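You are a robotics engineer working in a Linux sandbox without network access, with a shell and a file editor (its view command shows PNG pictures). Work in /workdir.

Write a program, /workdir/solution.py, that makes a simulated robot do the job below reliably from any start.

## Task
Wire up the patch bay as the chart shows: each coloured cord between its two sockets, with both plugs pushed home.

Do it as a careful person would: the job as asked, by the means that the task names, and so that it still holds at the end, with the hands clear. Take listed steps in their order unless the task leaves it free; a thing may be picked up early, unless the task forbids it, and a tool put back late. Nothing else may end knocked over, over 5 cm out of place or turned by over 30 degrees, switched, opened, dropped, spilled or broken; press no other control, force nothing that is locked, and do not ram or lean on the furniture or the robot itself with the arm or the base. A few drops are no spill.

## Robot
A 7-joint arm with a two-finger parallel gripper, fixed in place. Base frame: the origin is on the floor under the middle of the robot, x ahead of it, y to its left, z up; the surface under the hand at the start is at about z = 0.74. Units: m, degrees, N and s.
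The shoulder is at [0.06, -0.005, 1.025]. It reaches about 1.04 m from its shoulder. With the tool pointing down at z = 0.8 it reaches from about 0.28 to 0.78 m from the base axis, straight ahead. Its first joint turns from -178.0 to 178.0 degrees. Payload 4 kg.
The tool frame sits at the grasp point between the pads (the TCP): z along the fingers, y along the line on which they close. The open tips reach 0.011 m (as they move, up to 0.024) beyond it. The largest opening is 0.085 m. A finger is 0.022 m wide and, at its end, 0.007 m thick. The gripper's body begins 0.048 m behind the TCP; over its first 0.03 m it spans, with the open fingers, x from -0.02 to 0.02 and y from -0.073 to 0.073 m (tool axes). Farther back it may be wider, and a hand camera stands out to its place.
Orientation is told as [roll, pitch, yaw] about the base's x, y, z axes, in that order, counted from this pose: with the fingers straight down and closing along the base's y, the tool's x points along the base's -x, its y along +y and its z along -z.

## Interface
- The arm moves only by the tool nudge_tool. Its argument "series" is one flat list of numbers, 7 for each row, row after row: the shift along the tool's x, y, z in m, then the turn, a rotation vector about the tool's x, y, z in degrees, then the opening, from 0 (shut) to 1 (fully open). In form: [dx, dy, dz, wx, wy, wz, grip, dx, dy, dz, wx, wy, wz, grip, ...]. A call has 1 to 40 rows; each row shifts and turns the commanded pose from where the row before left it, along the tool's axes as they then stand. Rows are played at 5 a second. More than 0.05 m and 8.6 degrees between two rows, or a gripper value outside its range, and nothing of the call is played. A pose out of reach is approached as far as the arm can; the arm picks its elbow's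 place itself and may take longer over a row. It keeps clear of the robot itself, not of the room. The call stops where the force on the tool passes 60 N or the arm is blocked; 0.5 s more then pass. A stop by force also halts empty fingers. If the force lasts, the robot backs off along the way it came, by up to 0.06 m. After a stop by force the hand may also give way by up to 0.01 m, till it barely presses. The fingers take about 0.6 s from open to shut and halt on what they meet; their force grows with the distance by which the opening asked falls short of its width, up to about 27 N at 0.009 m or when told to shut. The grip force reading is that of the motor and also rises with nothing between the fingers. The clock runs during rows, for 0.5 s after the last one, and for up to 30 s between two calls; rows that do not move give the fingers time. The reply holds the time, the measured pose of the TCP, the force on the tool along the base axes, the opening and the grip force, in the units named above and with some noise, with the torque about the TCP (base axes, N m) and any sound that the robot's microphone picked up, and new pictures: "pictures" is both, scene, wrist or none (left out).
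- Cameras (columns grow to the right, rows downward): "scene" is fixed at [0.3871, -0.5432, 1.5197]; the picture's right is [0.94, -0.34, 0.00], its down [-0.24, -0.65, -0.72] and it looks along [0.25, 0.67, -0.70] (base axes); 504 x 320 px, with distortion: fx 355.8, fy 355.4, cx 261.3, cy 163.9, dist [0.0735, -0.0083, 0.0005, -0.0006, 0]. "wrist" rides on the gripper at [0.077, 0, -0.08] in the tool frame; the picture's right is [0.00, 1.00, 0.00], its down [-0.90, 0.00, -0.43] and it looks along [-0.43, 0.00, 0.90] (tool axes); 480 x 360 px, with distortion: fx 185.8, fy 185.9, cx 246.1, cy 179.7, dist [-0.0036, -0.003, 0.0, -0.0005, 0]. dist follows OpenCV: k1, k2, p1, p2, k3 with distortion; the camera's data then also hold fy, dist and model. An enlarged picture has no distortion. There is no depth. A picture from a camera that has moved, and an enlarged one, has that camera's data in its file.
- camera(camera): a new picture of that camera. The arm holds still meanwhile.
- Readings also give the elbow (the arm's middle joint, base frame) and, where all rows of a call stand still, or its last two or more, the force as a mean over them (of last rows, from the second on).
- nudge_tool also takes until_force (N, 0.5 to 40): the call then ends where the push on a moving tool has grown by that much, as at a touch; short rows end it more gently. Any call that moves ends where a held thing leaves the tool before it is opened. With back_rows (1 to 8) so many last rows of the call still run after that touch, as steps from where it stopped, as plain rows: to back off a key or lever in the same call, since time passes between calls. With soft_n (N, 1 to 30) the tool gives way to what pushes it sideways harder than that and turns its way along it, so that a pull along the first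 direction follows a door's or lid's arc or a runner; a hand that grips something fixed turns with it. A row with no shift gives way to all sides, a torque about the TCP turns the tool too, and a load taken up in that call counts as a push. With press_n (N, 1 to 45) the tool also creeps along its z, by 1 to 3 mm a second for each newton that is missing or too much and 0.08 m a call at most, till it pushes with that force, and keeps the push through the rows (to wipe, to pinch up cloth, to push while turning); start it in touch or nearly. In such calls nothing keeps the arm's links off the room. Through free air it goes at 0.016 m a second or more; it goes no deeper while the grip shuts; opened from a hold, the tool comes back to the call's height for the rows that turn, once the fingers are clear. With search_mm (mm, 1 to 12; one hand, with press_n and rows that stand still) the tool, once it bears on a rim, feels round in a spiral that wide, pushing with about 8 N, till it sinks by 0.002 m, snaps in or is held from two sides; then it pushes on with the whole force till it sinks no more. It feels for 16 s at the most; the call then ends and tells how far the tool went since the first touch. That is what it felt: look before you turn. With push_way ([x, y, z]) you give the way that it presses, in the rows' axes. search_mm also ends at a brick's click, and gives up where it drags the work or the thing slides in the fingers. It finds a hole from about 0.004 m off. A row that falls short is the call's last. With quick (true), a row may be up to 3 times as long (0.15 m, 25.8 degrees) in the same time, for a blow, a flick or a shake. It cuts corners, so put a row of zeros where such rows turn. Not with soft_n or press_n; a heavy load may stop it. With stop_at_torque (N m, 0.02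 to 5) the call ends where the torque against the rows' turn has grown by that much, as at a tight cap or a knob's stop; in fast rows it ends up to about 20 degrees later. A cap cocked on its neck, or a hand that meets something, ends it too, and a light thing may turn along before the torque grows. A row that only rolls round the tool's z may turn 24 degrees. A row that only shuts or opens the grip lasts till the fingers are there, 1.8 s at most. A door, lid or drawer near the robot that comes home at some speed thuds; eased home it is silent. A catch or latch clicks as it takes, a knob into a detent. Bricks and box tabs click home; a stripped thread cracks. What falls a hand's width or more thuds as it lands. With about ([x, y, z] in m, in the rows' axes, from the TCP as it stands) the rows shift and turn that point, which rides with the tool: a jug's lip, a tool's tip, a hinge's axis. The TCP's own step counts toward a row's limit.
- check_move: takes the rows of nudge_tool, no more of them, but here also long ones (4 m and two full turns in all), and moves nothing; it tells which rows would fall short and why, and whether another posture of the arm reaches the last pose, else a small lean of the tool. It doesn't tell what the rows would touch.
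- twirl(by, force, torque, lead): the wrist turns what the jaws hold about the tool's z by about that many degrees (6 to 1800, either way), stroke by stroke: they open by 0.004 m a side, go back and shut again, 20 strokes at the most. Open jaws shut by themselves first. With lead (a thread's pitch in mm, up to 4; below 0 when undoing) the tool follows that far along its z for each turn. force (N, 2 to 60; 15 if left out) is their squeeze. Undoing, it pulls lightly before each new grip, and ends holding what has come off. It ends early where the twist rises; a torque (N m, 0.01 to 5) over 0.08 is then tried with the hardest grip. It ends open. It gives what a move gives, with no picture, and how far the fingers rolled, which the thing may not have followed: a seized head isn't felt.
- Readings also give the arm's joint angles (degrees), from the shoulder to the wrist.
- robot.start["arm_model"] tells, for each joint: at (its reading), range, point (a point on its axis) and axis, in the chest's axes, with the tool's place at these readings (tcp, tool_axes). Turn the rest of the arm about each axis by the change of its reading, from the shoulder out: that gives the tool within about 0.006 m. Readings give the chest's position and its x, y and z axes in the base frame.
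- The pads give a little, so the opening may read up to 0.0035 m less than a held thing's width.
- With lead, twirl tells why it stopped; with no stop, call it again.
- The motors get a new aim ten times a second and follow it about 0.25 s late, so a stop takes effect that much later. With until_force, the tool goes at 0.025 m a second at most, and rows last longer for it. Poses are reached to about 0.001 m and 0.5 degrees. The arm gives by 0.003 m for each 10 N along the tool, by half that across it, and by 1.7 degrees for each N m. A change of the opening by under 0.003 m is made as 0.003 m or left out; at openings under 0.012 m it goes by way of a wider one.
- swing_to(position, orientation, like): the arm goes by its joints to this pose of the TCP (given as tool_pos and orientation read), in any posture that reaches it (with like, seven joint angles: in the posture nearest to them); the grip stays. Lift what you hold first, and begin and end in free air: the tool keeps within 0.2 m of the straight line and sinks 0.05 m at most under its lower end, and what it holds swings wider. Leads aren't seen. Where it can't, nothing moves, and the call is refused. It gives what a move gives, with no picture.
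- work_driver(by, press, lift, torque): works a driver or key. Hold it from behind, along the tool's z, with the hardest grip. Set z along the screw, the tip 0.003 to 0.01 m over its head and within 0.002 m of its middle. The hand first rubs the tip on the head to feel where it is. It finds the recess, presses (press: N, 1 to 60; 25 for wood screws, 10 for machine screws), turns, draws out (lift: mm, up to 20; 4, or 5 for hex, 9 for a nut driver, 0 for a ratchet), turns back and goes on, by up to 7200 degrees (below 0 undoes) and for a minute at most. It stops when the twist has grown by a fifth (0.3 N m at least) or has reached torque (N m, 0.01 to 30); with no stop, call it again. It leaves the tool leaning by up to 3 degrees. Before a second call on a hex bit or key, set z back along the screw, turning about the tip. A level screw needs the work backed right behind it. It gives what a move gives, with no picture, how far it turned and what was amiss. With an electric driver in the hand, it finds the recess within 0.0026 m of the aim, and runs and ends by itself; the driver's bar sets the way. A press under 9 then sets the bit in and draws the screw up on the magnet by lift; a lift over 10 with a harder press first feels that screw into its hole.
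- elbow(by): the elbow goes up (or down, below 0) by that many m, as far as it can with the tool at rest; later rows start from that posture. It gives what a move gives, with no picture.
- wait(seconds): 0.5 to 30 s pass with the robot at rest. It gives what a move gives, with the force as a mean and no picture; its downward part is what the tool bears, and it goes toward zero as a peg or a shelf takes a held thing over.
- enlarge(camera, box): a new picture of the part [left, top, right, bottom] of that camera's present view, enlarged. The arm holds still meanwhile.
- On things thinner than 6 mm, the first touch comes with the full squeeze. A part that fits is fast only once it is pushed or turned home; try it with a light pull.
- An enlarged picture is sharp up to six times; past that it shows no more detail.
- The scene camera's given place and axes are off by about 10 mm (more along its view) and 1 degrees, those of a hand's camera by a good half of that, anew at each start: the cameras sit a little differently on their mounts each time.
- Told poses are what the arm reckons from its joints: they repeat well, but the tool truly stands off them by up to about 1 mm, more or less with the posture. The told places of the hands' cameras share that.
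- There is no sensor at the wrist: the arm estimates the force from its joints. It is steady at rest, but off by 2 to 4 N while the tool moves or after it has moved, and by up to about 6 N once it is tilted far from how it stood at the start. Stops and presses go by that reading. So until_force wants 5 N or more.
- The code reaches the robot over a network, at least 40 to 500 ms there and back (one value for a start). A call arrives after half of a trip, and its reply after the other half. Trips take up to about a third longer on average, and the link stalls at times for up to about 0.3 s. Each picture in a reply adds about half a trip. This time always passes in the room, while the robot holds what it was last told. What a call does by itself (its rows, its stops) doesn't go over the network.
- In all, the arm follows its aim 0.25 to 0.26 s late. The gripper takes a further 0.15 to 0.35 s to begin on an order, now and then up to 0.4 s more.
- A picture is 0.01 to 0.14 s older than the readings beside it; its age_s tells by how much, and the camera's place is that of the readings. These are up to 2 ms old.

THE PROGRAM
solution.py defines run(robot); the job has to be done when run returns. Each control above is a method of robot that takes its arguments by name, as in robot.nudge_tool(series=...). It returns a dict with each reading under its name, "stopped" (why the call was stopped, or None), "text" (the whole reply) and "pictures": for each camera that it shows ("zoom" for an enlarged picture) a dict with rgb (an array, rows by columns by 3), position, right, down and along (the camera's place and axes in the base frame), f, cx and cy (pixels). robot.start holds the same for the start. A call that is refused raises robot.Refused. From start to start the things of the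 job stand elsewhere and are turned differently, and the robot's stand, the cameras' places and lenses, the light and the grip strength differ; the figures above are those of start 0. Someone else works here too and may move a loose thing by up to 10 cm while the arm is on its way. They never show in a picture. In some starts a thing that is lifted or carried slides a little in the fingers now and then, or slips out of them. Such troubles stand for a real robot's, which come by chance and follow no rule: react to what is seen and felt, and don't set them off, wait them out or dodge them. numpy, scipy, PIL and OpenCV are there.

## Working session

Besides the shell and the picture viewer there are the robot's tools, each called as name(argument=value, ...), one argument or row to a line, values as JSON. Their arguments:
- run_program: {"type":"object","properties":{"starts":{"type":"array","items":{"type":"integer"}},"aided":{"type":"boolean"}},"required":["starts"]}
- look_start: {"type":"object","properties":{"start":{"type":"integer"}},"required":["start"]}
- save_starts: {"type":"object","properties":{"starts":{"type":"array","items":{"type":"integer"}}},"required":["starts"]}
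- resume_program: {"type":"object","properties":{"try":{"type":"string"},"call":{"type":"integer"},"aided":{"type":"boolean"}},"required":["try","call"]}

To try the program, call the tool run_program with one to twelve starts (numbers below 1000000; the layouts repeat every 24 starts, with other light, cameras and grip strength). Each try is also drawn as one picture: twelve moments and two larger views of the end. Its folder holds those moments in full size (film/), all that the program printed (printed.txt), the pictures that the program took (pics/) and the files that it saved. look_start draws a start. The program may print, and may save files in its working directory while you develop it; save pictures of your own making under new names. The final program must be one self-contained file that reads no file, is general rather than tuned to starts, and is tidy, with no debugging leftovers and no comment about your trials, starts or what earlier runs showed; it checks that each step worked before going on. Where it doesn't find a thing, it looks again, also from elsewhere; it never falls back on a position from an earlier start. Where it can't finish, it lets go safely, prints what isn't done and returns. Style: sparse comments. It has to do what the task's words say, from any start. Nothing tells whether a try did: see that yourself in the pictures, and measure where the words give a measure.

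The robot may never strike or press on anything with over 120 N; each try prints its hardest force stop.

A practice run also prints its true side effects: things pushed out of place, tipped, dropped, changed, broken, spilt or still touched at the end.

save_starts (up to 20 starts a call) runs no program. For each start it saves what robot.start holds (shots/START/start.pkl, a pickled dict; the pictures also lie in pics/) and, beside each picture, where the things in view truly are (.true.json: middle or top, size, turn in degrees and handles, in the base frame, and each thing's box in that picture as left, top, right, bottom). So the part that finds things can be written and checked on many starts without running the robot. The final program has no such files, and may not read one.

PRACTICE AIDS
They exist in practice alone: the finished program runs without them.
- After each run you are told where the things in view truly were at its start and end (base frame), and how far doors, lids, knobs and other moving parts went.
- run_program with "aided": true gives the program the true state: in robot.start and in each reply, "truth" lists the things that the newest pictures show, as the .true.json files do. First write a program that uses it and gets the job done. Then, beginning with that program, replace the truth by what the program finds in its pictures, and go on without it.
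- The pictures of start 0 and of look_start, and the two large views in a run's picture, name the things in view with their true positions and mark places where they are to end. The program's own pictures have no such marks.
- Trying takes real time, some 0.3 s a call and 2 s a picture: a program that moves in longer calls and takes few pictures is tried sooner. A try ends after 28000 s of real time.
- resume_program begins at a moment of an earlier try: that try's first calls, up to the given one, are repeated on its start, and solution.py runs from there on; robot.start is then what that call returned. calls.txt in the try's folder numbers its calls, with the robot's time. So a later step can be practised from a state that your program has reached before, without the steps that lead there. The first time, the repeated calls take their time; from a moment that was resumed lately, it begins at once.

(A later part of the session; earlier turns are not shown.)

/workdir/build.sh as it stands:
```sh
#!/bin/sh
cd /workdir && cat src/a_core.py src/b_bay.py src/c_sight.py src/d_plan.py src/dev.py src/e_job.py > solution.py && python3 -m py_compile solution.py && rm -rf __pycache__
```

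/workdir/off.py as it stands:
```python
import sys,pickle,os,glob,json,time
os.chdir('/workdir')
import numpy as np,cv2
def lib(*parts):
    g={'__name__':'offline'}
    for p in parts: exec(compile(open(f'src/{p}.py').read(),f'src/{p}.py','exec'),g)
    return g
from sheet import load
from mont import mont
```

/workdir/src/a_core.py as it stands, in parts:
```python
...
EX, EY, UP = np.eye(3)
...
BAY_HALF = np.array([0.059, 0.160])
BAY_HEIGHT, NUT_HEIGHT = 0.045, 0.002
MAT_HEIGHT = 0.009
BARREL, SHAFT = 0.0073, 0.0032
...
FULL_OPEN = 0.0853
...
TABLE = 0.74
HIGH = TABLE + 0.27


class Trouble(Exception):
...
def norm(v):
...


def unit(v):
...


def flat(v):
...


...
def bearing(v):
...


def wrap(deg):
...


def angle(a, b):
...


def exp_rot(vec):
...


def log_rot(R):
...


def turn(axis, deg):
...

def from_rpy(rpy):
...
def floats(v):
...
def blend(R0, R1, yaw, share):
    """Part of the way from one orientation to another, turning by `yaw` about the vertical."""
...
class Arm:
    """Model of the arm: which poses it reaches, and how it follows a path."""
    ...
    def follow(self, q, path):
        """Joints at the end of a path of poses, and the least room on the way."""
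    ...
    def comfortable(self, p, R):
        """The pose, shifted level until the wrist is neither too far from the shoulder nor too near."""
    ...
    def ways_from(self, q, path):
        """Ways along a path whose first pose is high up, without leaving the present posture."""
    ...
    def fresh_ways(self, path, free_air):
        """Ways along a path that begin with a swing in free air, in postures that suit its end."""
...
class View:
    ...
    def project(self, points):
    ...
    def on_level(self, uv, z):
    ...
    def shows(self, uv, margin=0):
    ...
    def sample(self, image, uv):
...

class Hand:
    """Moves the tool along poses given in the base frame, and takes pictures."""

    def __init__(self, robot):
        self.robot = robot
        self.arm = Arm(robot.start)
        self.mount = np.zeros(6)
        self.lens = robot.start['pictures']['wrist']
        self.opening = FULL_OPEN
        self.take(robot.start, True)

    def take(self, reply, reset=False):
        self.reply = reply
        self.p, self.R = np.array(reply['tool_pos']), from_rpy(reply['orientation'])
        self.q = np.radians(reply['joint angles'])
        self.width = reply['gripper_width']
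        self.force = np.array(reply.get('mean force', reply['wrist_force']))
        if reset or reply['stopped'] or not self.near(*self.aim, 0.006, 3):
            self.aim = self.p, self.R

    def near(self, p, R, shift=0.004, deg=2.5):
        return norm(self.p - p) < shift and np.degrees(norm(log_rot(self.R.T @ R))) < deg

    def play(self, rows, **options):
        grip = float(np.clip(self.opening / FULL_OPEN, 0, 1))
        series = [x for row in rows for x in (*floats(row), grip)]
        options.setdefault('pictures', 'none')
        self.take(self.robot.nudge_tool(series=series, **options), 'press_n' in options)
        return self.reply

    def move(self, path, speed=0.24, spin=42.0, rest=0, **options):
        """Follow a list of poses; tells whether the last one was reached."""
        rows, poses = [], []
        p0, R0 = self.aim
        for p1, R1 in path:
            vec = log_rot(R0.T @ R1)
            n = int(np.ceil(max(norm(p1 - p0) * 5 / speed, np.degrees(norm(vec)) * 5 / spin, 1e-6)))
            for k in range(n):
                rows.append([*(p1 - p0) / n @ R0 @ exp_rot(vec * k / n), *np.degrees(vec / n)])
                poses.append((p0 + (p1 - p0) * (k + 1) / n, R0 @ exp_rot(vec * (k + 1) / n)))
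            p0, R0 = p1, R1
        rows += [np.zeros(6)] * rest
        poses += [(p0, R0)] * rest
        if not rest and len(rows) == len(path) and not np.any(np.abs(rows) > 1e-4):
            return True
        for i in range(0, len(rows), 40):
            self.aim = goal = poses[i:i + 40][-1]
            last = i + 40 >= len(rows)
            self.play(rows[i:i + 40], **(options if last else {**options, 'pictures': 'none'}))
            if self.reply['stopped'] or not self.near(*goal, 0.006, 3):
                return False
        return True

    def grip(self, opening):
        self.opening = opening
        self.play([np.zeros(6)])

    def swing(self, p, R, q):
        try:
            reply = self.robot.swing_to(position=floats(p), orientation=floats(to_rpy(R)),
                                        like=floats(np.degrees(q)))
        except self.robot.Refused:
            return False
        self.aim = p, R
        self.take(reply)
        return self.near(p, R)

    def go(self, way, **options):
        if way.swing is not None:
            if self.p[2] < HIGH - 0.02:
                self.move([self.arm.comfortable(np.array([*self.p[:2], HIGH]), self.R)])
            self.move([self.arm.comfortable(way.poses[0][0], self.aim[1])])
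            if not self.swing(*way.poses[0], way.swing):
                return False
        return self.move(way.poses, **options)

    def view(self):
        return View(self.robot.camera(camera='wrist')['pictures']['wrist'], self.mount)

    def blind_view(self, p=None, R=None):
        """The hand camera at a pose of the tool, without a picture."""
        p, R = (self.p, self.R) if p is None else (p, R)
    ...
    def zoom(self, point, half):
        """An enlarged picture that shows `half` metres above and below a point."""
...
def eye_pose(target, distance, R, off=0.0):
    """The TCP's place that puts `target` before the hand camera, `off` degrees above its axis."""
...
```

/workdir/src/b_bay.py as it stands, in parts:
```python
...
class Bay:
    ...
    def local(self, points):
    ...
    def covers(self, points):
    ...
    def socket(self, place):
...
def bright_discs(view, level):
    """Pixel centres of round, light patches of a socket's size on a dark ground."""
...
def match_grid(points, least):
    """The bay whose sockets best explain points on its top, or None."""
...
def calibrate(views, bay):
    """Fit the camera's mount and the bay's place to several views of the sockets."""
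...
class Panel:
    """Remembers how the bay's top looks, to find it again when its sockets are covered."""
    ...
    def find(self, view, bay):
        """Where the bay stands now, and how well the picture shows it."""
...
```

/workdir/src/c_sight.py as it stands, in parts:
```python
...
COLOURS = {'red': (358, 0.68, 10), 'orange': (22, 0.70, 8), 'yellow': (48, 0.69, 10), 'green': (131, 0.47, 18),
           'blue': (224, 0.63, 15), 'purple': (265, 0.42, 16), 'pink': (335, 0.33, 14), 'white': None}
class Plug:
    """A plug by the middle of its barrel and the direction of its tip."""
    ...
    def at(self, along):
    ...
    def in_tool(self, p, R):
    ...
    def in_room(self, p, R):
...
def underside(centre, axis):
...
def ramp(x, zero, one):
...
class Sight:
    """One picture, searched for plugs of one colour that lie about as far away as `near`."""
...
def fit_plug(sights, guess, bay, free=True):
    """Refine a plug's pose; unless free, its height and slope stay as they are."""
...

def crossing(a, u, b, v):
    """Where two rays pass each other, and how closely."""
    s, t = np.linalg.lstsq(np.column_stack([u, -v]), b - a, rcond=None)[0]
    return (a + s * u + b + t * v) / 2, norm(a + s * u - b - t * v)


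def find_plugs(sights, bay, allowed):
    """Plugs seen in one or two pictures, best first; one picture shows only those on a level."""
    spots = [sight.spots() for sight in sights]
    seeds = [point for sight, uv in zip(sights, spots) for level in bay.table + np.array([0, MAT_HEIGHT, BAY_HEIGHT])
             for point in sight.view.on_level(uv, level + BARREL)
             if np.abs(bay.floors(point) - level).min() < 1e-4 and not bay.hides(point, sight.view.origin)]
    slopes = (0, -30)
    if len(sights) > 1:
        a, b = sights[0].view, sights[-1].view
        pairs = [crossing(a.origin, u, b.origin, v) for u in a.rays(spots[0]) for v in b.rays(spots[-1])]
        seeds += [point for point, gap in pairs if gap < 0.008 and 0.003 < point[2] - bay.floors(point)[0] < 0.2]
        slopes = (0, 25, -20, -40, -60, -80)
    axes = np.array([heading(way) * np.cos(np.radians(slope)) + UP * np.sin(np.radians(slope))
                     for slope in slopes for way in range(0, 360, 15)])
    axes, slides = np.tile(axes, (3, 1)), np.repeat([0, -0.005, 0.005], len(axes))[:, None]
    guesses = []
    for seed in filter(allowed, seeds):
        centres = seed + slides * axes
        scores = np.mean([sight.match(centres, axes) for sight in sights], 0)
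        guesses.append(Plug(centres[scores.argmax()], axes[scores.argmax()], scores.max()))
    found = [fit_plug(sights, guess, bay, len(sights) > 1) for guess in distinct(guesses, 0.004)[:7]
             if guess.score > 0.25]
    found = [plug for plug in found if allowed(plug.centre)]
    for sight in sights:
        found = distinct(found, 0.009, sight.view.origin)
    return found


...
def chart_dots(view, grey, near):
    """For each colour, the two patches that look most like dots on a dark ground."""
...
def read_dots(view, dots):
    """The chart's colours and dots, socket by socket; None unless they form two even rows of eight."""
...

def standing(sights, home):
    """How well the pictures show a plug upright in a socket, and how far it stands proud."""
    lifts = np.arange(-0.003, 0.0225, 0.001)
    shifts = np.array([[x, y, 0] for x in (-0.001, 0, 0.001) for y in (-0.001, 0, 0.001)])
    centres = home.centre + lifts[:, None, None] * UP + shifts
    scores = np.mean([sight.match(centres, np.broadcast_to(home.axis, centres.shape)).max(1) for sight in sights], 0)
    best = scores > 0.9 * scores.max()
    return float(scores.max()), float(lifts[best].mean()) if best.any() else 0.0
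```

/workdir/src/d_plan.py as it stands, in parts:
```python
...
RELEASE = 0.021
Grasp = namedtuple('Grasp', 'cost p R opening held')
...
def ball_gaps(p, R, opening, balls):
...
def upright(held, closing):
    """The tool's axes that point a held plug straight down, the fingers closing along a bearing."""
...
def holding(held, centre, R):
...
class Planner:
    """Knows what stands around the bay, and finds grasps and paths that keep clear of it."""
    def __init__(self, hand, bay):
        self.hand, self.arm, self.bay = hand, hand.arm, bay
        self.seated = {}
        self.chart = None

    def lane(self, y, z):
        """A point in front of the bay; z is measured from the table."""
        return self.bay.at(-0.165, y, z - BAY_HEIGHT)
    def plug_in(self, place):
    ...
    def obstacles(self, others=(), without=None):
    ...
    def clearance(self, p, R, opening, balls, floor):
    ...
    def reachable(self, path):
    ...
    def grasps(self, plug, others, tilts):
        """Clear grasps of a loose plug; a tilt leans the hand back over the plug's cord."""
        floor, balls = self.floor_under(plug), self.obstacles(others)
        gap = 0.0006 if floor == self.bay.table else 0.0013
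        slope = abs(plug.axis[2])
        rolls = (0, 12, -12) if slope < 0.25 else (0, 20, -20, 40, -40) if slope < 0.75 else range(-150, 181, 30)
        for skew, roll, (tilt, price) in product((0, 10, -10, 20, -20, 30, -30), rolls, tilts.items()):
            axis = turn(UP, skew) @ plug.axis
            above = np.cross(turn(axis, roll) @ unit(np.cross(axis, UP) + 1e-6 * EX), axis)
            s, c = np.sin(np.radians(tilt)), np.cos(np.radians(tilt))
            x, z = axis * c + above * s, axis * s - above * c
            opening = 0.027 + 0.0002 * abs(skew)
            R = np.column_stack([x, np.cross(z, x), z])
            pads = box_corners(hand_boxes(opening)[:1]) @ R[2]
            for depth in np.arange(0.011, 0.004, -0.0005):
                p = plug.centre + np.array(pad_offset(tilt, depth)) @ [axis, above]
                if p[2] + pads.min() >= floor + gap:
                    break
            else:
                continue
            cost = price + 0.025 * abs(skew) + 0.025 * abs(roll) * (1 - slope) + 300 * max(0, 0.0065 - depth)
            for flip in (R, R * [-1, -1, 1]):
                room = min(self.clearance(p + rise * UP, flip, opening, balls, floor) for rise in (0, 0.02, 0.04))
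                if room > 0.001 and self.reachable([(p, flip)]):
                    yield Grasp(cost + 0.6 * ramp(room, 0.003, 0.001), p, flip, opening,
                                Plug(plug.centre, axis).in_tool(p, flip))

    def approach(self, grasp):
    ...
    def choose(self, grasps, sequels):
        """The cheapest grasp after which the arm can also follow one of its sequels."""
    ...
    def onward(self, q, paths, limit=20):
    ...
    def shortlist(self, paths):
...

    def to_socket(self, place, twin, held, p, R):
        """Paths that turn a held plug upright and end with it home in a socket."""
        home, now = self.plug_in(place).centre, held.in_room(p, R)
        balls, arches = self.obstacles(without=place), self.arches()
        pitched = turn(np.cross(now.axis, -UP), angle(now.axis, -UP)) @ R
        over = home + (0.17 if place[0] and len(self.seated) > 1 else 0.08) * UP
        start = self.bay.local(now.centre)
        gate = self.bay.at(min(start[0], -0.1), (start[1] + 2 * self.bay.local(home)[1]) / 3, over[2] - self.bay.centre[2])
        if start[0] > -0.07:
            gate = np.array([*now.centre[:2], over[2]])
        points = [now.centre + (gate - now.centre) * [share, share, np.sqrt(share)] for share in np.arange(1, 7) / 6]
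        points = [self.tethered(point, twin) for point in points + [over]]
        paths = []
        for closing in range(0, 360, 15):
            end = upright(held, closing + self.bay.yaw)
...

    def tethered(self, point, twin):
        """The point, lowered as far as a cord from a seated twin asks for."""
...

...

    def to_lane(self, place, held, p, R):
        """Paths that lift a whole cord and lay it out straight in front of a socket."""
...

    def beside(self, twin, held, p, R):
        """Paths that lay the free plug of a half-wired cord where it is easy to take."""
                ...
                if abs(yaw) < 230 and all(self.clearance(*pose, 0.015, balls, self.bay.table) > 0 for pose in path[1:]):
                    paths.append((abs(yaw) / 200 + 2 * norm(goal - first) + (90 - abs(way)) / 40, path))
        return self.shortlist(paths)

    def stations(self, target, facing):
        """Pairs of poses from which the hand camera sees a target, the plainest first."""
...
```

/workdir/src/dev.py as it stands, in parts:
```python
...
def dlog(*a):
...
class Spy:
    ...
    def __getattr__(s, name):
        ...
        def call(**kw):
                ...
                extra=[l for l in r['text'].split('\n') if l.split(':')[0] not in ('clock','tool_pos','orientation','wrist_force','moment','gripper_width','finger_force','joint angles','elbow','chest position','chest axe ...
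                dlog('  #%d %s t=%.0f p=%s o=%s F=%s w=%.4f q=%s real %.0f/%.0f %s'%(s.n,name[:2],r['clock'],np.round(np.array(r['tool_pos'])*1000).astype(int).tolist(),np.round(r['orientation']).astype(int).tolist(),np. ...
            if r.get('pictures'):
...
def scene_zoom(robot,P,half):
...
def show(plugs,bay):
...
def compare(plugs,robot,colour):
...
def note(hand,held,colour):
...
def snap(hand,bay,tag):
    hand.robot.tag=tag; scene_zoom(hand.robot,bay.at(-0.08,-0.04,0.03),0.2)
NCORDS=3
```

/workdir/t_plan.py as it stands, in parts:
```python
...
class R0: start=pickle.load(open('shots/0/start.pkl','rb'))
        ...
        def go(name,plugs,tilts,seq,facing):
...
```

```bash
cd /workdir && python3 - <<'E'
import re
s=open('src/a_core.py').read()
a=s.index('class Hand:'); b=s.index('    def grip(self, opening):')
s=s[:a]+'''class Hand:
    """Moves the tool along poses given in the base frame, and takes pictures."""

    def __init__(self, robot):
        self.robot = robot
        self.arm = Arm(robot.start)
        self.mount = np.zeros(6)
        self.lens = robot.start['pictures']['wrist']
        self.opening = FULL_OPEN
        self.heard = ''
        self.take(robot.start, True)

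    def take(self, reply, reset=False):
        self.p, self.R = np.array(reply['tool_pos']), from_rpy(reply['orientation'])
        self.q = np.radians(reply['joint angles'])
        self.width, self.force = reply['gripper_width'], np.array(reply['wrist_force'])
        self.stopped = bool(reply['stopped'])
        self.heard += str(reply.get('heard', ''))
        if reset or self.stopped or not self.near(*self.aim, 0.006, 3):
            self.sync()

    def sync(self):
        """Count the next move from where the tool really is."""
        self.aim = self.p, self.R

    def near(self, p, R, shift=0.004, deg=2.5):
        return norm(self.p - p) < shift and np.degrees(norm(log_rot(self.R.T @ R))) < deg

    def play(self, rows, **options):
        grip = float(np.clip(self.opening / FULL_OPEN, 0, 1))
        series = [x for row in rows for x in (*floats(row), grip)]
        self.take(self.robot.nudge_tool(series=series, pictures='none', **options), 'press_n' in options)

    def steps(self, path, speed, spin=42.0):
        """A path from the present aim, cut into the poses of single rows."""
        poses, (p0, R0) = [], self.aim
        for p1, R1 in path:
            vec = log_rot(R0.T @ R1)
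            n = int(np.ceil(max(norm(p1 - p0) * 5 / speed, np.degrees(norm(vec)) * 5 / spin) - 1e-3))
            poses += [(p0 + (p1 - p0) * k / n, R0 @ exp_rot(vec * k / n)) for k in range(1, n + 1)]
            p0, R0 = p1, R1
        return poses

    def move(self, path, speed=0.24, rest=0, **options):
        """Follow a list of poses; tells whether the last one was reached."""
        poses = self.steps(path, speed) + path[-1:] * rest
        for i in range(0, len(poses), 40):
            part = poses[i:i + 40]
            rows = [[*(p1 - p0) @ R0, *np.degrees(log_rot(R0.T @ R1))]
                    for (p0, R0), (p1, R1) in zip([self.aim] + part, part)]
            self.aim = part[-1]
            self.play(rows, **options)
            if self.stopped or not self.near(*part[-1], 0.006, 3):
                return False
        return True

    def feel(self, path, force=7, speed=0.24):
        """Follow a list of poses slowly, and give up where something resists twice."""
        before, stuck = self.force, np.zeros(3)
        for _ in range(5):
            poses = self.steps(path, speed)
            if self.move(poses, speed, until_force=force):
                return True
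            if not self.stopped or norm(self.p - stuck) < 0.008 or norm(self.force - before) > force + 3:
                break
            stuck = self.p
            passed = np.argmin([norm(p - self.p) + 0.1 * norm(log_rot(R.T @ self.R)) for p, R in poses])
            path = poses[passed + 1:] or poses[-1:]
        return False

    def press_down(self, force, rows, **options):
        self.play([np.zeros(6)] * rows, press_n=force, push_way=floats(-self.R[2]), **options)

'''+s[b:]
s=s.replace("HIGH = TABLE + 0.27\n","CLEAR, HIGH = TABLE + 0.24, TABLE + 0.27\n")
open('src/a_core.py','w').write(s)

s=open('src/c_sight.py').read()
s=s.replace('''def crossing(a, u, b, v):''','''def rested(sights, plug, bay):
    """The plug laid flat on the level that suits it best, unless the pictures show it otherwise."""
    x, y, _ = bay.local(plug.centre)
    floors = bay.floors(plug.centre)
    bias = 0.002 if x > -0.09 and abs(y) > BAY_HALF[1] else -0.001
    floor = floors[np.abs(plug.centre[2] + bias - BARREL - floors).argmin()]
    if abs(plug.axis[2]) > 0.25 or abs(plug.centre[2] - BARREL - floor) > 0.007:
        return plug
    level = fit_plug(sights, Plug([*plug.centre[:2], floor + BARREL], flat(plug.axis)), bay, False)
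    return level if level.score > plug.score - 0.02 or underside(plug.centre, plug.axis) < floor - 0.001 else plug


def crossing(a, u, b, v):''')
s=s.replace('''    found = [plug for plug in found if allowed(plug.centre)]
''','''    found = [rested(sights, plug, bay) if len(sights) > 1 else plug for plug in found if allowed(plug.centre)]
''')
open('src/c_sight.py','w').write(s)

s=open('src/d_plan.py').read()
a=s.index('    def to_socket('); b=s.index('    def tethered(')
s=s[:a]+'''    def to_socket(self, place, twin, side, held, p, R):
        """Paths that turn a held plug upright and end with it home in a socket."""
        home, now = self.plug_in(place).centre, held.in_room(p, R)
        balls, arches = self.obstacles(without=place), self.arches()
        pitched = turn(np.cross(now.axis, -UP), angle(now.axis, -UP)) @ R
        over = home + (0.17 if len(self.seated) > 1 else 0.11) * UP
        start, column = self.bay.local(now.centre), self.bay.local(home)[1]
        gate = self.bay.at(min(start[0], -0.1), (start[1] + 2 * column) / 3, over[2] - self.bay.centre[2])
        if start[0] > -0.07:
            gate = np.array([*now.centre[:2], over[2]])
        points = [now.centre + (gate - now.centre) * [share, share, np.sqrt(share)] for share in np.arange(1, 7) / 6]
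        points = [self.tethered(point, twin) for point in points + [over]]
        anchor = self.bay.socket(twin) if twin else self.lane(column + side * 0.17, 0)
        paths = []
        for closing in range(0, 360, 15):
            end = upright(held, closing + self.bay.yaw)
            room = min(self.clearance(*holding(held, home + rise * UP, end), RELEASE, balls, self.bay.table)
                       for rise in (0, 0.015, 0.03))
            if room < 0.001:
                continue
            # The cord leaves the hand opposite its lean: best towards its other end, and away from the lane.
            out = unit(flat(end[:, 2]))
            cost = 2 * ramp(angle(out, flat(anchor - home)), 60, 140) + 0.3 * (1 - out @ self.bay.axes[:, 0])
            cost += 6 * np.maximum(-ball_gaps(*holding(held, home, end), RELEASE, arches), 0).sum()
            cost += ramp(room, 0.005, 0.001)
            short = wrap(bearing(end[:, 1]) - bearing(pitched[:, 1]))
            for yaw in (short, short - np.copysign(360, short)):
                if abs(yaw) < 230:
                    path = [holding(held, point, blend(R, end, yaw, min(1, (k + 1) / 6))) for k, point in enumerate(points)]
                    paths.append((cost + abs(yaw) / 200, path + [holding(held, home + rise * UP, end) for rise in (0.042, 0)]))
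        return self.shortlist(paths)

'''+s[b:]
a=s.index('    def to_lane('); b=s.index('    def beside(')
s=s[:a]+'''    def to_lane(self, place, side, held, p, R):
        """Paths that lift a whole cord and lay it out in front of a socket, trailing to one side."""
        y, now = self.bay.local(self.bay.socket(place))[1], held.in_room(p, R)
        end, yaws, height = self.laid(held, p, R, self.bay.yaw - 90 * side)
        start = self.bay.local(now.centre)
        edge = self.bay.at(min(start[0], -0.15), start[1], 0.29)
        top = self.lane(y + side * 0.2, 0.42)
        paths = []
        for yaw in yaws:
            path = [holding(held, now.centre + 0.17 * UP + 0.2 * flat(edge - now.centre), R)]
            path += [holding(held, edge + (top - edge) * k / 5, blend(R, end, yaw, k / 5)) for k in range(6)]
            path = [holding(held, now.centre + 0.05 * UP, R)] + [self.arm.comfortable(*pose) for pose in path]
            path += [holding(held, self.lane(y - side * along, z), end) for along, z in
                     ((-0.14, 0.35), (-0.03, 0.25), (0.06, 0.13), (0.11, 0.05), (0.13, height + 0.01), (0.13, height))]
            paths.append((abs(yaw) / 250, path))
        return self.shortlist(item for item in paths if item[0] < 1.1)

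'''+s[b:]
s=s.replace('''    def beside(self, twin, held, p, R):''','''    def beside(self, twin, wanted, held, p, R):''')
s=s.replace('''paths.append((abs(yaw) / 200 + 2 * norm(goal - first) + (90 - abs(way)) / 40, path))''','''paths.append((abs(yaw) / 200 + 2 * norm(goal - first) + (90 - abs(way)) / 40 + (side != wanted), path))''')
s=s.replace('''        self.chart = None

''','''        self.chart = None
        self.failed = []

''',1)
s=s.replace('''                if room > 0.001 and self.reachable([(p, flip)]):
                    yield Grasp(cost + 0.6 * ramp(room, 0.003, 0.001), p, flip, opening,
''','''                if room > 0.001 and self.reachable([(p, flip)]):
                    again = sum(norm(p - old.p) < 0.02 and norm(log_rot(old.R.T @ flip)) < 0.25 for old in self.failed)
                    yield Grasp(cost + 0.6 * ramp(room, 0.003, 0.001) + again, p, flip, opening,
''')
s=s.replace('''    def stations(self, target, facing):''','''    def sideways(self, p, R, way):
        """A pose to one side, fingers first, that draws the hand out of a loop of cord."""
        balls = self.obstacles()
        for reach, tilt in product((0.16, 0.12, 0.08), (30, 15, 0)):
            goal = p + reach * way, turn(np.cross(way, UP), tilt) @ R
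            if self.clearance(*goal, RELEASE, balls, self.bay.table) > 0 and self.arm.follow(self.hand.q, [(p, R), goal])[1] > 0:
                return goal
        return p + 0.04 * way, R

    def stations(self, target, facing):''')
open('src/d_plan.py','w').write(s)
E
cat > src/e_job.py <<'E'

# ---------------------------------------------------------------- the job

STEEP = {70: 0.15, 60: 0.0, 53: 0.4, 46: 0.9}
ANY_TILT = {0: 0.0, 20: 0.2, -20: 0.2, 40: 0.4, -40: 0.4, 55: 0.6, -55: 0.6}
SURE = 0.55


class Job:
    def __init__(self, robot):
        self.hand = Hand(robot)
        self.arm = self.hand.arm
        self.hints, self.touched, self.held = {}, set(), None
        robot.job = self  #dev

    # ---- looking

    def place_hand(self, p, R):
        """Bring the empty hand to a pose high enough to be free."""
        free = np.array([0.42, np.clip(p[1], -0.1, 0.3), HIGH + 0.06])
        ways = list(self.arm.ways_from(self.hand.q, [(p, R)])) or list(self.arm.fresh_ways([(p, R)], free))
        return bool(ways) and self.hand.go(min(ways, key=lambda way: way.cost), rest=1)

    def find_bay(self):
        hand, level = self.hand, TABLE + BAY_HEIGHT
        hand.robot.tag = 'over'  #dev
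        for x, y in ((0.52, 0.13), (0.5, -0.02), (0.48, 0.28), (0.42, 0.1), (0.5, -0.2)):
            pose = np.array([x, y, level + 0.295]), from_rpy([0, 0, -20])
            if abs(hand.q[2]) > 0.7 or self.arm.room(hand.q) < 15:
                hand.swing(*pose, np.radians([0, 26, -27, 70, 11, 87, 135]))
            self.place_hand(*pose)
            for view in (hand.view(), hand.zoom(np.array([x + 0.08, y, level]), 0.2)):
                discs = bright_discs(view, level)
                bay = match_grid(view.on_level(discs, level), 11) if len(discs) else None
                if bay and self.measure_bay(bay):
                    return
        raise Trouble('the patch bay was not found')

    def measure_bay(self, bay):
        hand, views = self.hand, []
        hand.robot.tag = 'cal'  #dev
        for rpy, distance in (([0, 0, -15], 0.21), ([0, 5, -60], 0.23), ([-15, -8, -95], 0.24), ([18, -5, -50], 0.22),
                              ([-18, -10, -15], 0.2), ([0, -25, -20], 0.19)):
            R = from_rpy(rpy)
            hand.move([self.arm.comfortable(eye_pose(bay.centre, distance, R, 10), R)], rest=1)
            views.append(hand.view())
        mount, bay, good, miss = calibrate(views, bay)
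        dlog('CAL', mount.round(4), bay.centre.round(4), round(bay.yaw, 2), good, round(miss, 2))
        if good < 4 or miss > 0.5:
            return False
        hand.mount, self.bay, self.planner, self.panel = mount, bay, Planner(hand, bay), Panel(views, bay)
        table = np.array([bay.at(x, y, -BAY_HEIGHT) for x in np.arange(-0.2, -0.09, 0.01) for y in np.arange(-0.15, 0.15, 0.01)])
        pixels = [view.sample(view.rgb.astype(float), uv[view.shows(uv)]) for view in views[:2] for uv in [view.project(table)]]
        self.grey = np.median(np.concatenate(pixels), 0)
        return True

    def track_bay(self, slack):
        """Check in a new picture that the bay has stayed in its place; tells whether it was seen."""
        self.hand.robot.tag = 'bay'  #dev
        score, bay = self.panel.find(self.hand.view(), self.bay)
        moved = np.linalg.norm(bay.discs() - self.bay.discs(), axis=1).max()
        dlog('bay', round(score, 2), (self.bay.local(bay.centre) * 1000).round(1)[:2], round(bay.yaw - self.bay.yaw, 1))
        if score > 0.35 and moved > slack:
            dlog('BAY MOVED')
            self.bay = self.planner.bay = bay
        return score > 0.35

    def read_chart(self):
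        """Read the chart until two pictures agree; they also tell where it stands."""
        hand, readings = self.hand, []
        hand.robot.tag = 'chart'  #dev
        target = self.bay.at(0.32, 0, 0.12)
        for y, pitch in ((0.05, -58), (-0.08, -58), (0.12, -64), (-0.02, -52), (-0.15, -62), (0.18, -56), (0.0, -66)):
            R = from_rpy([0, pitch, -12])
            self.place_hand(self.bay.at(-0.02, y, 0.25), R)
            view = hand.zoom(target, 0.22)
            dots = chart_dots(view, self.grey, target)
            reading = read_dots(view, dots)
            dlog('chart', reading and reading[0])
            if reading is None or len(set(reading[0][:8])) < 8:
                continue
            names, rays = reading
            for other, origin, other_rays in readings:
                if other == names:
                    points = np.array([crossing(view.origin, u, origin, v)[0] for u, v in zip(rays, other_rays)])
                    along, up = unit(points[0] + points[8] - points[7] - points[15]), points[8:].mean(0) - points[:8].mean(0)
                    normal = unit(np.cross(up, along))
                    self.planner.chart = points.mean(0), np.column_stack([-along, np.cross(along, normal), normal])
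                    dlog('chart at', self.bay.local(points.mean(0)).round(3), self.planner.chart[1].round(2).tolist())
                    return {name: ((0, names.index(name)), (1, column)) for column, name in enumerate(names[8:])}
            readings.append((names, view.origin, rays))
        raise Trouble('the chart could not be read')

    def stand_over(self, target, facing):
        """Go to the first of two places to look from; returns the second."""
        options = [(cost + way.cost, way) for cost, poses in self.planner.stations(target, facing)[:5]
                   for way in self.planner.ways(poses)[:1]]
        if not options:
            return None
        way = min(options, key=lambda option: option[0])[1]
        self.hand.go(way._replace(poses=way.poses[:-1]), rest=1)
        return way.poses[-1]

    def plugs_in(self, views, colour, near):
        seated = [self.planner.plug_in(place).centre for place, own in self.planner.seated.items() if own == colour]
        eye = views[0].origin

        def allowed(point):
            x, y, z = self.bay.local(point)
            return -0.36 < x < 0.33 and abs(y) < 0.6 and (z < -0.01 or abs(x) < 0.18 and abs(y) < 0.28) and \
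                all(norm(np.cross(other - eye, unit(point - eye))) > 0.016 for other in seated)

        return find_plugs([Sight(view, self.grey, colour, near) for view in views], self.bay, allowed)

    def survey(self):
        self.hand.robot.tag = 'survey'  #dev
        best = {}
        for side in (-1, 1):
            target = self.bay.at(0.06, side * 0.27, -0.03)
            self.stand_over(target, 225)
            view = self.hand.zoom(target, 0.17)
            for colour in COLOURS:
                found = [plug for plug in self.plugs_in([view], colour, target) if not self.bay.covers(plug.centre)]
                score = sum(plug.score for plug in found[:2])
                if score > best.get(colour, 0):
                    best[colour], self.hints[colour] = score, np.mean([plug.centre for plug in found[:2]], 0)
        dlog('hints', {c: (self.bay.local(h).round(3).tolist(), round(best[c], 2)) for c, h in self.hints.items()})

    def examine(self, colour, target, facing, wide):
        """Loose plugs of a colour near a target, from two pictures; a wide look first finds them."""
        hand = self.hand
        second = self.stand_over(target, facing)
        if second is None:
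            return []
        if wide:
            hand.robot.tag = 'wide ' + colour  #dev
            found = self.plugs_in([hand.zoom(target, 0.22)], colour, target)
            dlog('wide', show(found[:3], self.bay))
            if not found or found[0].score < 0.35:
                return []
            if norm(flat(found[0].centre - target)) > 0.13:
                return self.examine(colour, found[0].centre, facing, False)
            target = found[0].centre
        hand.robot.tag = 'pair ' + colour  #dev
        first = hand.zoom(target, 0.085)
        hand.move([second], rest=1)
        found = self.plugs_in([first, hand.zoom(target, 0.085)], colour, target)
        dlog('pair', show(found[:3], self.bay), compare(found[:1], hand.robot, colour))
        return [plug for plug in found[:2] if plug.score > SURE]

    def locate(self, colour, facing, wide):
        spots = [self.bay.at(x, y, -0.035) for x, y in
                 ((-0.16, 0), (-0.16, -0.28), (-0.16, 0.28), (0.05, 0.28), (0.05, -0.28), (0, 0), (0.15, 0))]
        hint = self.hints.get(colour, spots[0])
        looks = [(hint, facing, wide), (hint, facing + 70, True)]
        looks += [(spot, facing, True) for spot in sorted(spots, key=lambda spot: norm(spot - hint))]
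        for target, way, wide in looks:
            found = self.examine(colour, target, way, wide)
            if found:
                self.hints[colour] = found[0].centre
                return found
        raise Trouble('no loose %s plug was found' % colour)

    def inspect(self):
        """Look at the wired sockets from three sides: how well each plug shows, and how proud it stands."""
        views = []
        for yaw in (-40, 0, 35):
            R = from_rpy([0, -18, self.bay.yaw + yaw])
            self.place_hand(*self.arm.comfortable(eye_pose(self.bay.centre, 0.4, R, 14), R))
            self.track_bay(0.004)
            self.hand.robot.tag = 'final'  #dev
            views.append(self.hand.zoom(self.bay.centre + 0.02 * UP, 0.125))
        sights = {colour: [Sight(view, self.grey, colour, self.bay.centre) for view in views]
                  for colour in set(self.planner.seated.values())}
        return {place: standing(sights[colour], self.planner.plug_in(place)) for place, colour in self.planner.seated.items()}

    # ---- handling

    def withdraw(self):
        """Lift the empty hand clear; a cord that has caught on it is shed sideways."""
        hand, caught = self.hand, None
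        for attempt in range(7):
            p, R = hand.aim
            path = [(p + 0.06 * UP, R)] * int(p[2] < CLEAR - 0.08) + [self.arm.comfortable(np.array([*p[:2], CLEAR]), R)]
            if p[2] > CLEAR - 0.005 or hand.feel(path):
                return
            dlog('HOOKED', attempt)
            snap(hand, self.bay, 'scene hooked')  #dev
            p, R = caught = caught or (hand.p - 0.015 * UP, hand.R)
            across = unit(flat(R[:, 1])) * -np.sign(R[0, 1])
            way = (across, -across, -unit(flat(R[:, 0])))[attempt % 3]
            hand.feel([caught, self.planner.sideways(p, R, turn(UP, 35 * (attempt // 3)) @ way)], 7 + attempt // 3 * 3)
        raise Trouble('a cord is caught on the hand')

    def take(self, colour, plan):
        """Close the fingers on a plug."""
        hand, (_, p, R, opening, held) = self.hand, plan.grasp
        plug = held.in_room(p, R)
        self.planner.failed.append(plan.grasp)
        hand.opening = opening
        if self.planner.seated and norm(flat(p - self.bay.centre)) < 0.25 and self.bay.local(p)[0] > -0.09:
            there = hand.go(plan.way._replace(poses=plan.way.poses[:-2])) and hand.feel(plan.way.poses[-2:], 10)
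        else:
            there = hand.go(plan.way, rest=1)
        if not there:
            raise Trouble('the way to the plug was blocked')
        hand.sync()
        hand.robot.tag = 'above ' + colour  #dev
        seen = fit_plug([Sight(hand.zoom(plug.centre, 0.045), self.grey, colour, plug.centre)], plug, self.bay, False)
        dlog('above', show([seen], self.bay), ((seen.centre - plug.centre) * 1000).round(1), compare([seen], hand.robot, colour))
        if seen.score < 0.3:
            raise Trouble('the plug has moved')
        p = p + seen.centre - plug.centre
        if not hand.feel([(p + 0.022 * UP, R), (p, R)], 8, 0.025) and hand.p[2] - p[2] > 0.004:
            if plug.centre[2] > self.bay.table + MAT_HEIGHT or hand.p[2] - p[2] > 0.015 or colour in self.touched:
                raise Trouble('the fingers met something beside the plug')
            seen.centre += MAT_HEIGHT * UP
            hand.move([(p + MAT_HEIGHT * UP, R)])
        self.touched.add(colour)
        hand.grip(0)
        if not 0.012 < hand.width < 0.0165:
            raise Trouble('the fingers closed to %.4f m' % hand.width)
        held = Plug(seen.centre, plug.axis).in_tool(hand.p, hand.R)
        self.held = Plug(held.centre * [1, 0, 1], held.axis * [1, 0, 1])
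        self.planner.failed.pop()

    def carry(self, colour, path, careful):
        hand = self.hand
        done = hand.feel(path, 10) if careful else hand.move(path, speed=0.17)
        self.hints[colour] = np.array([*self.held.in_room(hand.p, hand.R).centre[:2], self.bay.table + BARREL])
        if hand.width < 0.011:
            self.held = None
            raise Trouble('the plug slipped out of the fingers')
        if not done:
            raise Trouble('the way was blocked')

    def route(self, sequels):
        path = self.planner.onward(self.hand.q, sequels(self.held, *self.hand.aim))[1]
        if path is None:
            raise Trouble('the arm cannot go on from this grasp')
        return path

    def let_go(self, opening):
        self.hand.grip(opening)
        self.held = None

    def lay(self, colour, sequels, careful):
        path = self.route(sequels)
        self.carry(colour, path[:-5], careful)
        self.carry(colour, path[-5:-1], False)
        self.hand.move(path[-1:], speed=0.025, until_force=7)
        self.let_go(0.028)
        self.withdraw()

    def insert(self, colour, place, sequels, careful):
        hand = self.hand
        path = self.route(sequels)
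        self.carry(colour, path[:-2], careful)
        self.track_bay(0.003)
        home, R = holding(self.held, self.planner.plug_in(place).centre, path[-1][1])
        dlog('lean', round(bearing(-R[:, 2])), round(angle(R[:, 2], -UP)))
        hand.sync()
        self.carry(colour, [(np.array([*home[:2], hand.p[2]]), R), (home + 0.042 * UP, R)], True)
        hand.robot.tag = 'hover ' + colour  #dev
        hand.zoom(self.held.in_room(hand.p, hand.R).at(0.02), 0.05)
        note(hand, self.held, colour)  #dev
        snap(hand, self.bay, 'scene hover')  #dev
        self.enter(home, R)
        self.push_home(colour, place, home, R)

    def enter(self, home, R):
        """Bring the plug's tip into the socket, feeling round for it if it lands on the rim."""
        hand = self.hand
        hand.heard = ''
        for aside in (0, 0.006, -0.006):
            goal = home + aside * unit(flat(R[:, 2]))
            hand.sync()
            hand.move([(goal + 0.04 * UP, R), (goal + 0.014 * UP, R)], speed=0.02, until_force=7)
            if hand.p[2] - home[2] < 0.023:
                return
            touch = hand.p
            hand.press_down(20, 20, search_mm=5)
            held_fast = not hand.stopped and norm(flat(hand.p - touch)) < 0.0025
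            if 'snap' in hand.heard or hand.p[2] - home[2] < 0.023 or held_fast:
                return
            hand.move([(hand.p + 0.01 * UP, R)])
        raise Trouble('the plug did not enter its socket')

    def push_home(self, colour, place, home, R):
        hand, seat = self.hand, self.planner.plug_in(place)
        for force in (25, 45, 45, 45):
            if 'snap' not in hand.heard:
                hand.press_down(force, 10)
            dlog('pushed', force, ((hand.p - home) * 1000).round(1), hand.heard)
            if 'snap' in hand.heard:
                break
            if force == 45:
                short = hand.p[2] - home[2]
                hand.grip(RELEASE)
                hand.robot.tag = 'pushed ' + colour  #dev
                score, proud = standing([Sight(hand.zoom(seat.centre, 0.045), self.grey, colour, seat.centre)], seat)
                dlog('standing', round(score, 2), round(proud, 4))
                proud = proud if score > 0.45 else short
                if proud < 0.004:
                    break
                hand.move([(home + proud * UP, R)])
                hand.grip(0)
        self.let_go(RELEASE)
        self.planner.seated[place] = colour
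        hand.feel([(hand.p - 0.045 * R[:, 2], R)])
        self.withdraw()

    def recover(self, colour, put_down):
        """After trouble: lay down what is held, and get the hand clear."""
        hand = self.hand
        if self.held and hand.width > 0.011:
            try:
                hand.feel([(hand.p + 0.02 * UP, hand.R)])
                return self.lay(colour, put_down, True)
            except Trouble:
                hand.feel([(np.array([*hand.p[:2], self.bay.table + 0.02]), hand.R)])
        self.let_go(0.028)
        self.withdraw()

    # ---- the cords

    def plan(self, plugs, tilts, sequels):
        grasps = [grasp for plug in plugs
                  for grasp in self.planner.grasps(plug, [other for other in plugs if other is not plug], tilts)]
        plan = self.planner.choose(grasps, sequels)
        dlog('plan', len(grasps), plan and (round(float(plan.cost), 2), round(float(plan.grasp.cost), 2), plan.grasp.held.centre.round(4).tolist(), plan.grasp.held.axis.round(2).tolist(), plan.way.swing is not None))
        return plan

    def pick(self, colour, plan):
        self.take(colour, plan)
        p, R = self.hand.aim
        self.carry(colour, [(p + 0.04 * UP, R)], True)
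        self.hand.robot.tag = 'held ' + colour  #dev
        self.hand.zoom(self.held.in_room(self.hand.p, self.hand.R).at(0.014), 0.045)  #dev
        note(self.hand, self.held, colour)  #dev

    def wire(self, colour, places):
        """Lay a cord out in front of the bay, then plug in one end after the other."""
        planner, laid, troubles = self.planner, False, 0
        side = 1 if places[1][1] < places[0][1] else -1
        for _ in range(16):
            todo = [place for place in places if place not in planner.seated]
            if not todo or troubles > 5:
                return
            place, twin = todo[0], next((other for other in places if other not in todo), None)
            to_socket = partial(planner.to_socket, place, twin, side)
            put_down = partial(planner.beside, twin, side) if twin else partial(planner.to_lane, place, side)
            dlog('==', colour, place, 'twin', twin, 'laid', laid)
            state(self)  #dev
            try:
                fresh = colour not in self.touched
                plugs = self.locate(colour, 90 * side if twin else -90 * side, not (fresh or laid))
                if not fresh:
                    self.track_bay(0.006)
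                plan = self.plan(plugs[:1], STEEP, to_socket) if twin or laid else None
                if plan and (laid or plan.cost < 5):
                    laid = False
                    self.pick(colour, plan)
                    self.insert(colour, place, to_socket, bool(twin))
                    self.hints[colour] = planner.lane(self.bay.local(self.bay.socket(place))[1] + side * 0.17, BARREL)
                    snap(self.hand, self.bay, 'scene in')  #dev
                    continue
                laid = False
                plan = self.plan(plugs[:1] if twin else plugs, ANY_TILT, put_down)
                if plan is None:
                    raise Trouble('there is no clear grasp')
                self.pick(colour, plan)
                self.lay(colour, put_down, not fresh)
                laid = True
                snap(self.hand, self.bay, 'scene laid')  #dev
            except Trouble as trouble:
                dlog('TROUBLE', trouble)
                print(colour, trouble)  #dev
                snap(self.hand, self.bay, 'scene trouble')  #dev
                troubles += 1
                self.recover(colour, put_down)

    def run(self):
        self.find_bay()
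        chart = self.read_chart()
        self.survey()
        for colour, places in list(chart.items())[:NCORDS]:
            self.wire(colour, places)
        seen = self.inspect()
        dlog('FINAL', {place: (round(a, 2), round(b * 1000, 1)) for place, (a, b) in seen.items()})
        print(len(seen), 'seated; least score %.2f, most proud %.1f' % (min(a for a, b in seen.values()), 1000 * max(b for a, b in seen.values())))
        snap(self.hand, self.bay, 'scene end')  #dev


def run(robot):
    robot = Spy(robot)  #dev
    Job(robot).run()
E
python3 - <<'E'
s=open('/workdir/src/dev.py').read()
s=s.replace("NCORDS=3","""def state(j):
    dlog('STATE',j.hand.robot.n,repr(dict(mount=j.hand.mount.round(5).tolist(),bay=(j.bay.centre.round(5).tolist(),round(j.bay.yaw,3)),grey=j.grey.tolist(),seated=j.planner.seated,chart=[np.round(c,4).tolist() for c in j.planner.chart],hints={k:np.round(v,3).tolist() for k,v in j.hints.items()},touched=sorted(j.touched))))
NCORDS=8""")
s=s.replace("np.round(r.get('mean force',r['wrist_force']))","np.round(r['wrist_force'])")
s=s.replace("' | '.join(extra)[:260]","' | '.join(extra).replace('the force on the tool changed by as much as was asked; the commanded pose now lies on the row\\'s line, as far along as the tool got','TOUCH').replace('; the commanded pose is now the measured one','')[:260]")
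s=s.replace("scene_zoom(hand.robot,bay.at(-0.08,-0.04,0.03),0.2)","scene_zoom(hand.robot,bay.at(-0.06,0.0,0.05),0.2)")
open('/workdir/src/dev.py','w').write(s)
E
./build.sh; cat t_plan.py
```

```text
from off import *
L=lib('a_core','b_bay','c_sight','d_plan','dev','e_job'); globals().update(L)
class R0: start=pickle.load(open('shots/0/start.pkl','rb'))
def desc(pl):
    if not pl: return None
    g=pl.grasp; return 'cost %.2f g %.2f tilt %d camdir %d zdir %s swing %s end lean %d'%(pl.cost,g.cost,np.degrees(np.arctan2(g.held.axis[2],abs(g.held.axis[0]))),bearing(g.R[:,0]),g.R[:,2].round(2),pl.way.swing is not None,bearing(-pl.path[-1][1][:,2]))
chart=dict(red=(2,0),blue=(0,1),green=(4,2),yellow=(5,3),white=(3,4),orange=(1,5),purple=(7,6),pink=(6,7))
if 1:
  for bx,by in ((0.578,0.236),(0.633,0.03),(0.633,0.2),(0.57,0.03)):
    h=Hand(R0); bay=Bay([bx,by,0.785],0); P=Planner(h,bay); print(bx,by)
    for c,(n,f) in chart.items():
        left='green red white purple'.split(); right='orange blue pink yellow'.split()
        side=1 if c in left else -1; i=(left if side>0 else right).index(c)
        plugs=[Plug([bx-0.056+0.074*i+0.034*k,by+side*0.253,0.7563],[0,-side,0]) for k in (0,1)]
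        def go(name,plugs,tilts,seq,facing):
            t0=time.time()
            st=P.stations(plugs[0].centre,facing)
            opts=[(cost+way.cost,way) for cost,poses in st[:5] for way in P.ways(poses)[:1]]
            if opts: w=min(opts,key=lambda o:o[0])[1]; h.q=w.end; h.p,h.R=w.poses[-1]
            t1=time.time()
            G=[g for p in plugs for g in P.grasps(p,[o for o in plugs if o is not p],tilts)]; t2=time.time()
            pl=P.choose(G,seq); print('  ',c,name,'look',len(st),opts and (round(min(o[0] for o in opts),1),w.swing is not None),len(G),desc(pl),'%.1f %.1f %.1f'%(t1-t0,t2-t1,time.time()-t2))
            if pl:
                e=pl.path[-1]; h.q=h.arm.follow(pl.way.end,[(pl.grasp.p,pl.grasp.R)]+pl.path+[h.arm.comfortable(np.array([*e[0][:2],HIGH]),e[1])])[0]; h.p,h.R=h.arm.forward(h.q)[:2]
        go('fetch',plugs,ANY_TILT,partial(P.to_lane,(0,n)),90)
        y=bay.local(bay.socket((0,n)))[1]
        go('A',[Plug(P.lane(y+0.13,BARREL),EY)],STEEP,partial(P.to_socket,(0,n),None),90); P.seated[(0,n)]=c
        go('B',[Plug(P.lane(y-0.18,BARREL),-EY)],STEEP,partial(P.to_socket,(1,f),(0,n)),270); P.seated[(1,f)]=c
    if len(sys.argv)<2: break
```

```bash
cd /workdir && python3 - <<'E'
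s=open('t_plan.py').read()
s=s.replace("""        go('fetch',plugs,ANY_TILT,partial(P.to_lane,(0,n)),90)""","""        sd=1 if f<n else -1
        go('fetch',plugs,ANY_TILT,partial(P.to_lane,(0,n),sd),-90*sd)""")
s=s.replace("""[Plug(P.lane(y+0.13,BARREL),EY)],STEEP,partial(P.to_socket,(0,n),None),90)""","""[Plug(P.lane(y-sd*0.13,BARREL),-sd*EY)],STEEP,partial(P.to_socket,(0,n),None,sd),-90*sd)""")
s=s.replace("""[Plug(P.lane(y-0.18,BARREL),-EY)],STEEP,partial(P.to_socket,(1,f),(0,n)),270)""","""[Plug(P.lane(y+sd*0.18,BARREL)+0.04*EX,sd*EY)],STEEP,partial(P.to_socket,(1,f),(0,n),sd),90*sd)""")
s=s.replace("look',len(st),opts and (round(min(o[0] for o in opts),1),w.swing is not None)","look',opts and 'S'*(w.swing is not None)")
open('t_plan.py','w').write(s)
E
time python3 t_plan.py all | cut -c1-150 | sed 's/zdir \[[^]]*\]//' | grep -v fetch.*cost
```

```text
0.578 0.236
   red A look  28 cost 0.56 g 0.00 tilt 59 camdir -90  swing False end lean -105 0.1 0.1 0.4
   red B look  19 cost 1.21 g 0.25 tilt 59 camdir 80  swing False end lean 135 0.1 0.1 1.4
   blue A look  28 cost 0.90 g 0.00 tilt 59 camdir 90  swing False end lean 119 0.1 0.1 0.8
   blue B look S 12 cost 1.16 g 0.25 tilt 59 camdir -80  swing False end lean -75 0.3 0.1 0.5
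   green A look  28 cost 1.56 g 0.00 tilt 59 camdir -90  swing True end lean -105 0.0 0.1 0.8
   green B look  12 cost 4.04 g 0.25 tilt 59 camdir 80  swing True end lean -59 0.1 0.1 1.0
   yellow A look  27 cost 0.30 g 0.00 tilt 59 camdir -90  swing False end lean -105 0.1 0.1 0.1
   yellow B look  12 cost 4.36 g 0.25 tilt 59 camdir 80  swing True end lean -45 0.1 0.1 0.8
   white A look  27 cost 2.41 g 0.00 tilt 59 camdir 90  swing False end lean 180 0.1 0.1 0.7
   white B look  12 cost 2.22 g 0.25 tilt 59 camdir -80  swing True end lean -75 0.1 0.1 0.7
   orange A look  27 cost 2.44 g 0.00 tilt 59 camdir 90  swing False end lean 180 0.0 0.1 0.7
   orange B look  12 cost 0.76 g 0.25 tilt 59 camdir -80  swing False end lean -90 0.1 0.1 0.1
   purple A look  28 cost 1.62 g 0.00 tilt 59 camdir -90  swing True end lean -105 0.0 0.1 0.9
   purple B look  12 cost 3.85 g 0.25 tilt 59 camdir 80  swing True end lean -45 0.1 0.1 0.9
   pink A look  23 cost 3.10 g 0.25 tilt 59 camdir 100  swing False end lean 90 0.0 0.1 0.8
   pink B look  22 cost 0.44 g 0.00 tilt 59 camdir -90  swing False end lean -90 0.1 0.1 0.1
0.633 0.03
   red A look  28 cost 0.30 g 0.00 tilt 59 camdir -90  swing False end lean -105 0.0 0.1 0.1
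   red B look  19 cost 0.93 g 0.48 tilt 53 camdir 90  swing False end lean 105 0.1 0.1 0.2
   blue A look  28 cost 0.30 g 0.00 tilt 59 camdir 90  swing False end lean 105 0.0 0.1 0.1
   blue B look S 12 cost 1.01 g 0.25 tilt 59 camdir -80  swing False end lean -75 0.2 0.1 0.2
   green A look  28 cost 0.97 g 0.50 tilt 59 camdir -110  swing False end lean -105 0.0 0.1 0.7
   green B look  12 cost 3.20 g 0.25 tilt 59 camdir 80  swing True end lean 90 0.1 0.1 1.0
   yellow A look  27 cost 1.61 g 0.00 tilt 59 camdir -90  swing True end lean -105 0.1 0.1 0.8
   yellow B look S 12 cost 3.77 g 0.25 tilt 59 camdir 80  swing True end lean 90 0.2 0.1 0.7
   white A look  27 cost 1.98 g 0.00 tilt 59 camdir 90  swing False end lean 90 0.1 0.1 0.8
   white B look  12 cost 1.08 g 0.25 tilt 59 camdir -80  swing False end lean -75 0.1 0.1 0.4
   orange A look  27 cost 1.22 g 0.00 tilt 59 camdir 90  swing False end lean 90 0.0 0.1 0.9
   orange B look  12 cost 0.76 g 0.25 tilt 59 camdir -80  swing False end lean -90 0.2 0.1 0.1
   purple A look  28 cost 0.48 g 0.00 tilt 59 camdir -90  swing False end lean -105 0.0 0.1 0.1
   purple B look  12 cost 3.04 g 0.25 tilt 59 camdir 80  swing False end lean 90 0.1 0.1 1.0
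   pink A look  27 cost 2.76 g 0.00 tilt 59 camdir 90  swing False end lean 90 0.0 0.1 0.7
   pink B look  22 cost 0.59 g 0.00 tilt 59 camdir -90  swing False end lean -90 0.1 0.1 0.2
0.633 0.2
   red A look  28 cost 0.30 g 0.00 tilt 59 camdir -90  swing False end lean -105 0.0 0.1 0.1
   red B look  19 cost 1.21 g 0.25 tilt 59 camdir 80  swing False end lean 135 0.1 0.1 0.7
   blue A look  28 cost 0.80 g 0.00 tilt 59 camdir 90  swing False end lean 119 0.0 0.1 0.3
   blue B look S 12 cost 0.99 g 0.25 tilt 59 camdir -80  swing False end lean -75 0.2 0.1 0.2
   green A look  28 cost 0.40 g 0.00 tilt 59 camdir -90  swing False end lean -105 0.0 0.1 0.1
   green B look  12 cost 3.41 g 0.25 tilt 59 camdir 80  swing False end lean -75 0.1 0.1 0.7
   yellow A look  27 cost 0.30 g 0.00 tilt 59 camdir -90  swing False end lean -105 0.1 0.1 0.1
   yellow B look  12 cost 4.25 g 0.25 tilt 59 camdir 80  swing False end lean -119 0.1 0.1 0.9
   white A look  27 cost 2.64 g 0.25 tilt 59 camdir 100  swing False end lean 180 0.1 0.1 0.7
   white B look  12 cost 0.99 g 0.25 tilt 59 camdir -80  swing False end lean -75 0.1 0.1 0.2
   orange A look  27 cost 2.44 g 0.00 tilt 59 camdir 90  swing False end lean 180 0.0 0.1 0.7
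   orange B look  12 cost 0.76 g 0.25 tilt 59 camdir -80  swing False end lean -90 0.1 0.1 0.1
   purple A look  28 cost 1.56 g 0.00 tilt 59 camdir -90  swing True end lean -105 0.1 0.1 0.9
   purple B look  12 cost 3.04 g 0.25 tilt 59 camdir 80  swing False end lean 90 0.1 0.1 0.8
   pink A look  27 cost 2.64 g 0.00 tilt 59 camdir 90  swing False end lean 180 0.0 0.1 0.7
   pink B look  22 cost 0.44 g 0.00 tilt 59 camdir -90  swing False end lean -90 0.1 0.1 0.1
0.57 0.03
   red A look  28 cost 0.81 g 0.50 tilt 59 camdir -110  swing False end lean -105 0.0 0.1 0.5
   red B look  19 cost 0.72 g 0.25 tilt 59 camdir 80  swing False end lean 105 0.1 0.1 0.1
   blue A look  24 cost 0.53 g 0.25 tilt 59 camdir 100  swing False end lean 105 0.0 0.1 0.2
   blue B look  12 cost 0.99 g 0.25 tilt 59 camdir -80  swing False end lean -75 0.1 0.1 0.2
   green A look  25 cost 0.81 g 0.50 tilt 59 camdir -110  swing False end lean -105 0.0 0.1 0.6
   green B look  12 cost 1.86 g 0.25 tilt 59 camdir 80  swing False end lean 90 0.1 0.1 0.6
   yellow A look  23 cost 0.60 g 0.25 tilt 59 camdir -100  swing False end lean -105 0.1 0.1 0.3
   yellow B look  12 cost 3.51 g 0.25 tilt 59 camdir 80  swing False end lean 90 0.1 0.1 0.7
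   white A look  23 cost 2.95 g 0.50 tilt 59 camdir 110  swing False end lean 90 0.1 0.1 1.2
   white B look  12 cost 0.99 g 0.25 tilt 59 camdir -80  swing False end lean -75 0.2 0.1 0.3
   orange A look  23 cost 1.79 g 0.25 tilt 59 camdir 100  swing False end lean 90 0.0 0.1 1.1
   orange B look  12 cost 0.68 g 0.25 tilt 59 camdir -80  swing False end lean -90 0.1 0.1 0.1
   purple A look  24 cost 0.81 g 0.50 tilt 59 camdir -110  swing False end lean -105 0.0 0.1 0.8
   purple B look  12 cost 2.96 g 0.25 tilt 59 camdir 80  swing False end lean 90 0.1 0.1 0.8
   pink A look  27 cost 3.18 g 0.25 tilt 59 camdir 100  swing False end lean 90 0.0 0.1 0.7
   pink B look  22 cost 0.44 g 0.00 tilt 59 camdir -90  swing False end lean -90 0.1 0.1 0.1
real	1m6.151s
user	1m5.981s
sys	0m0.170s
```

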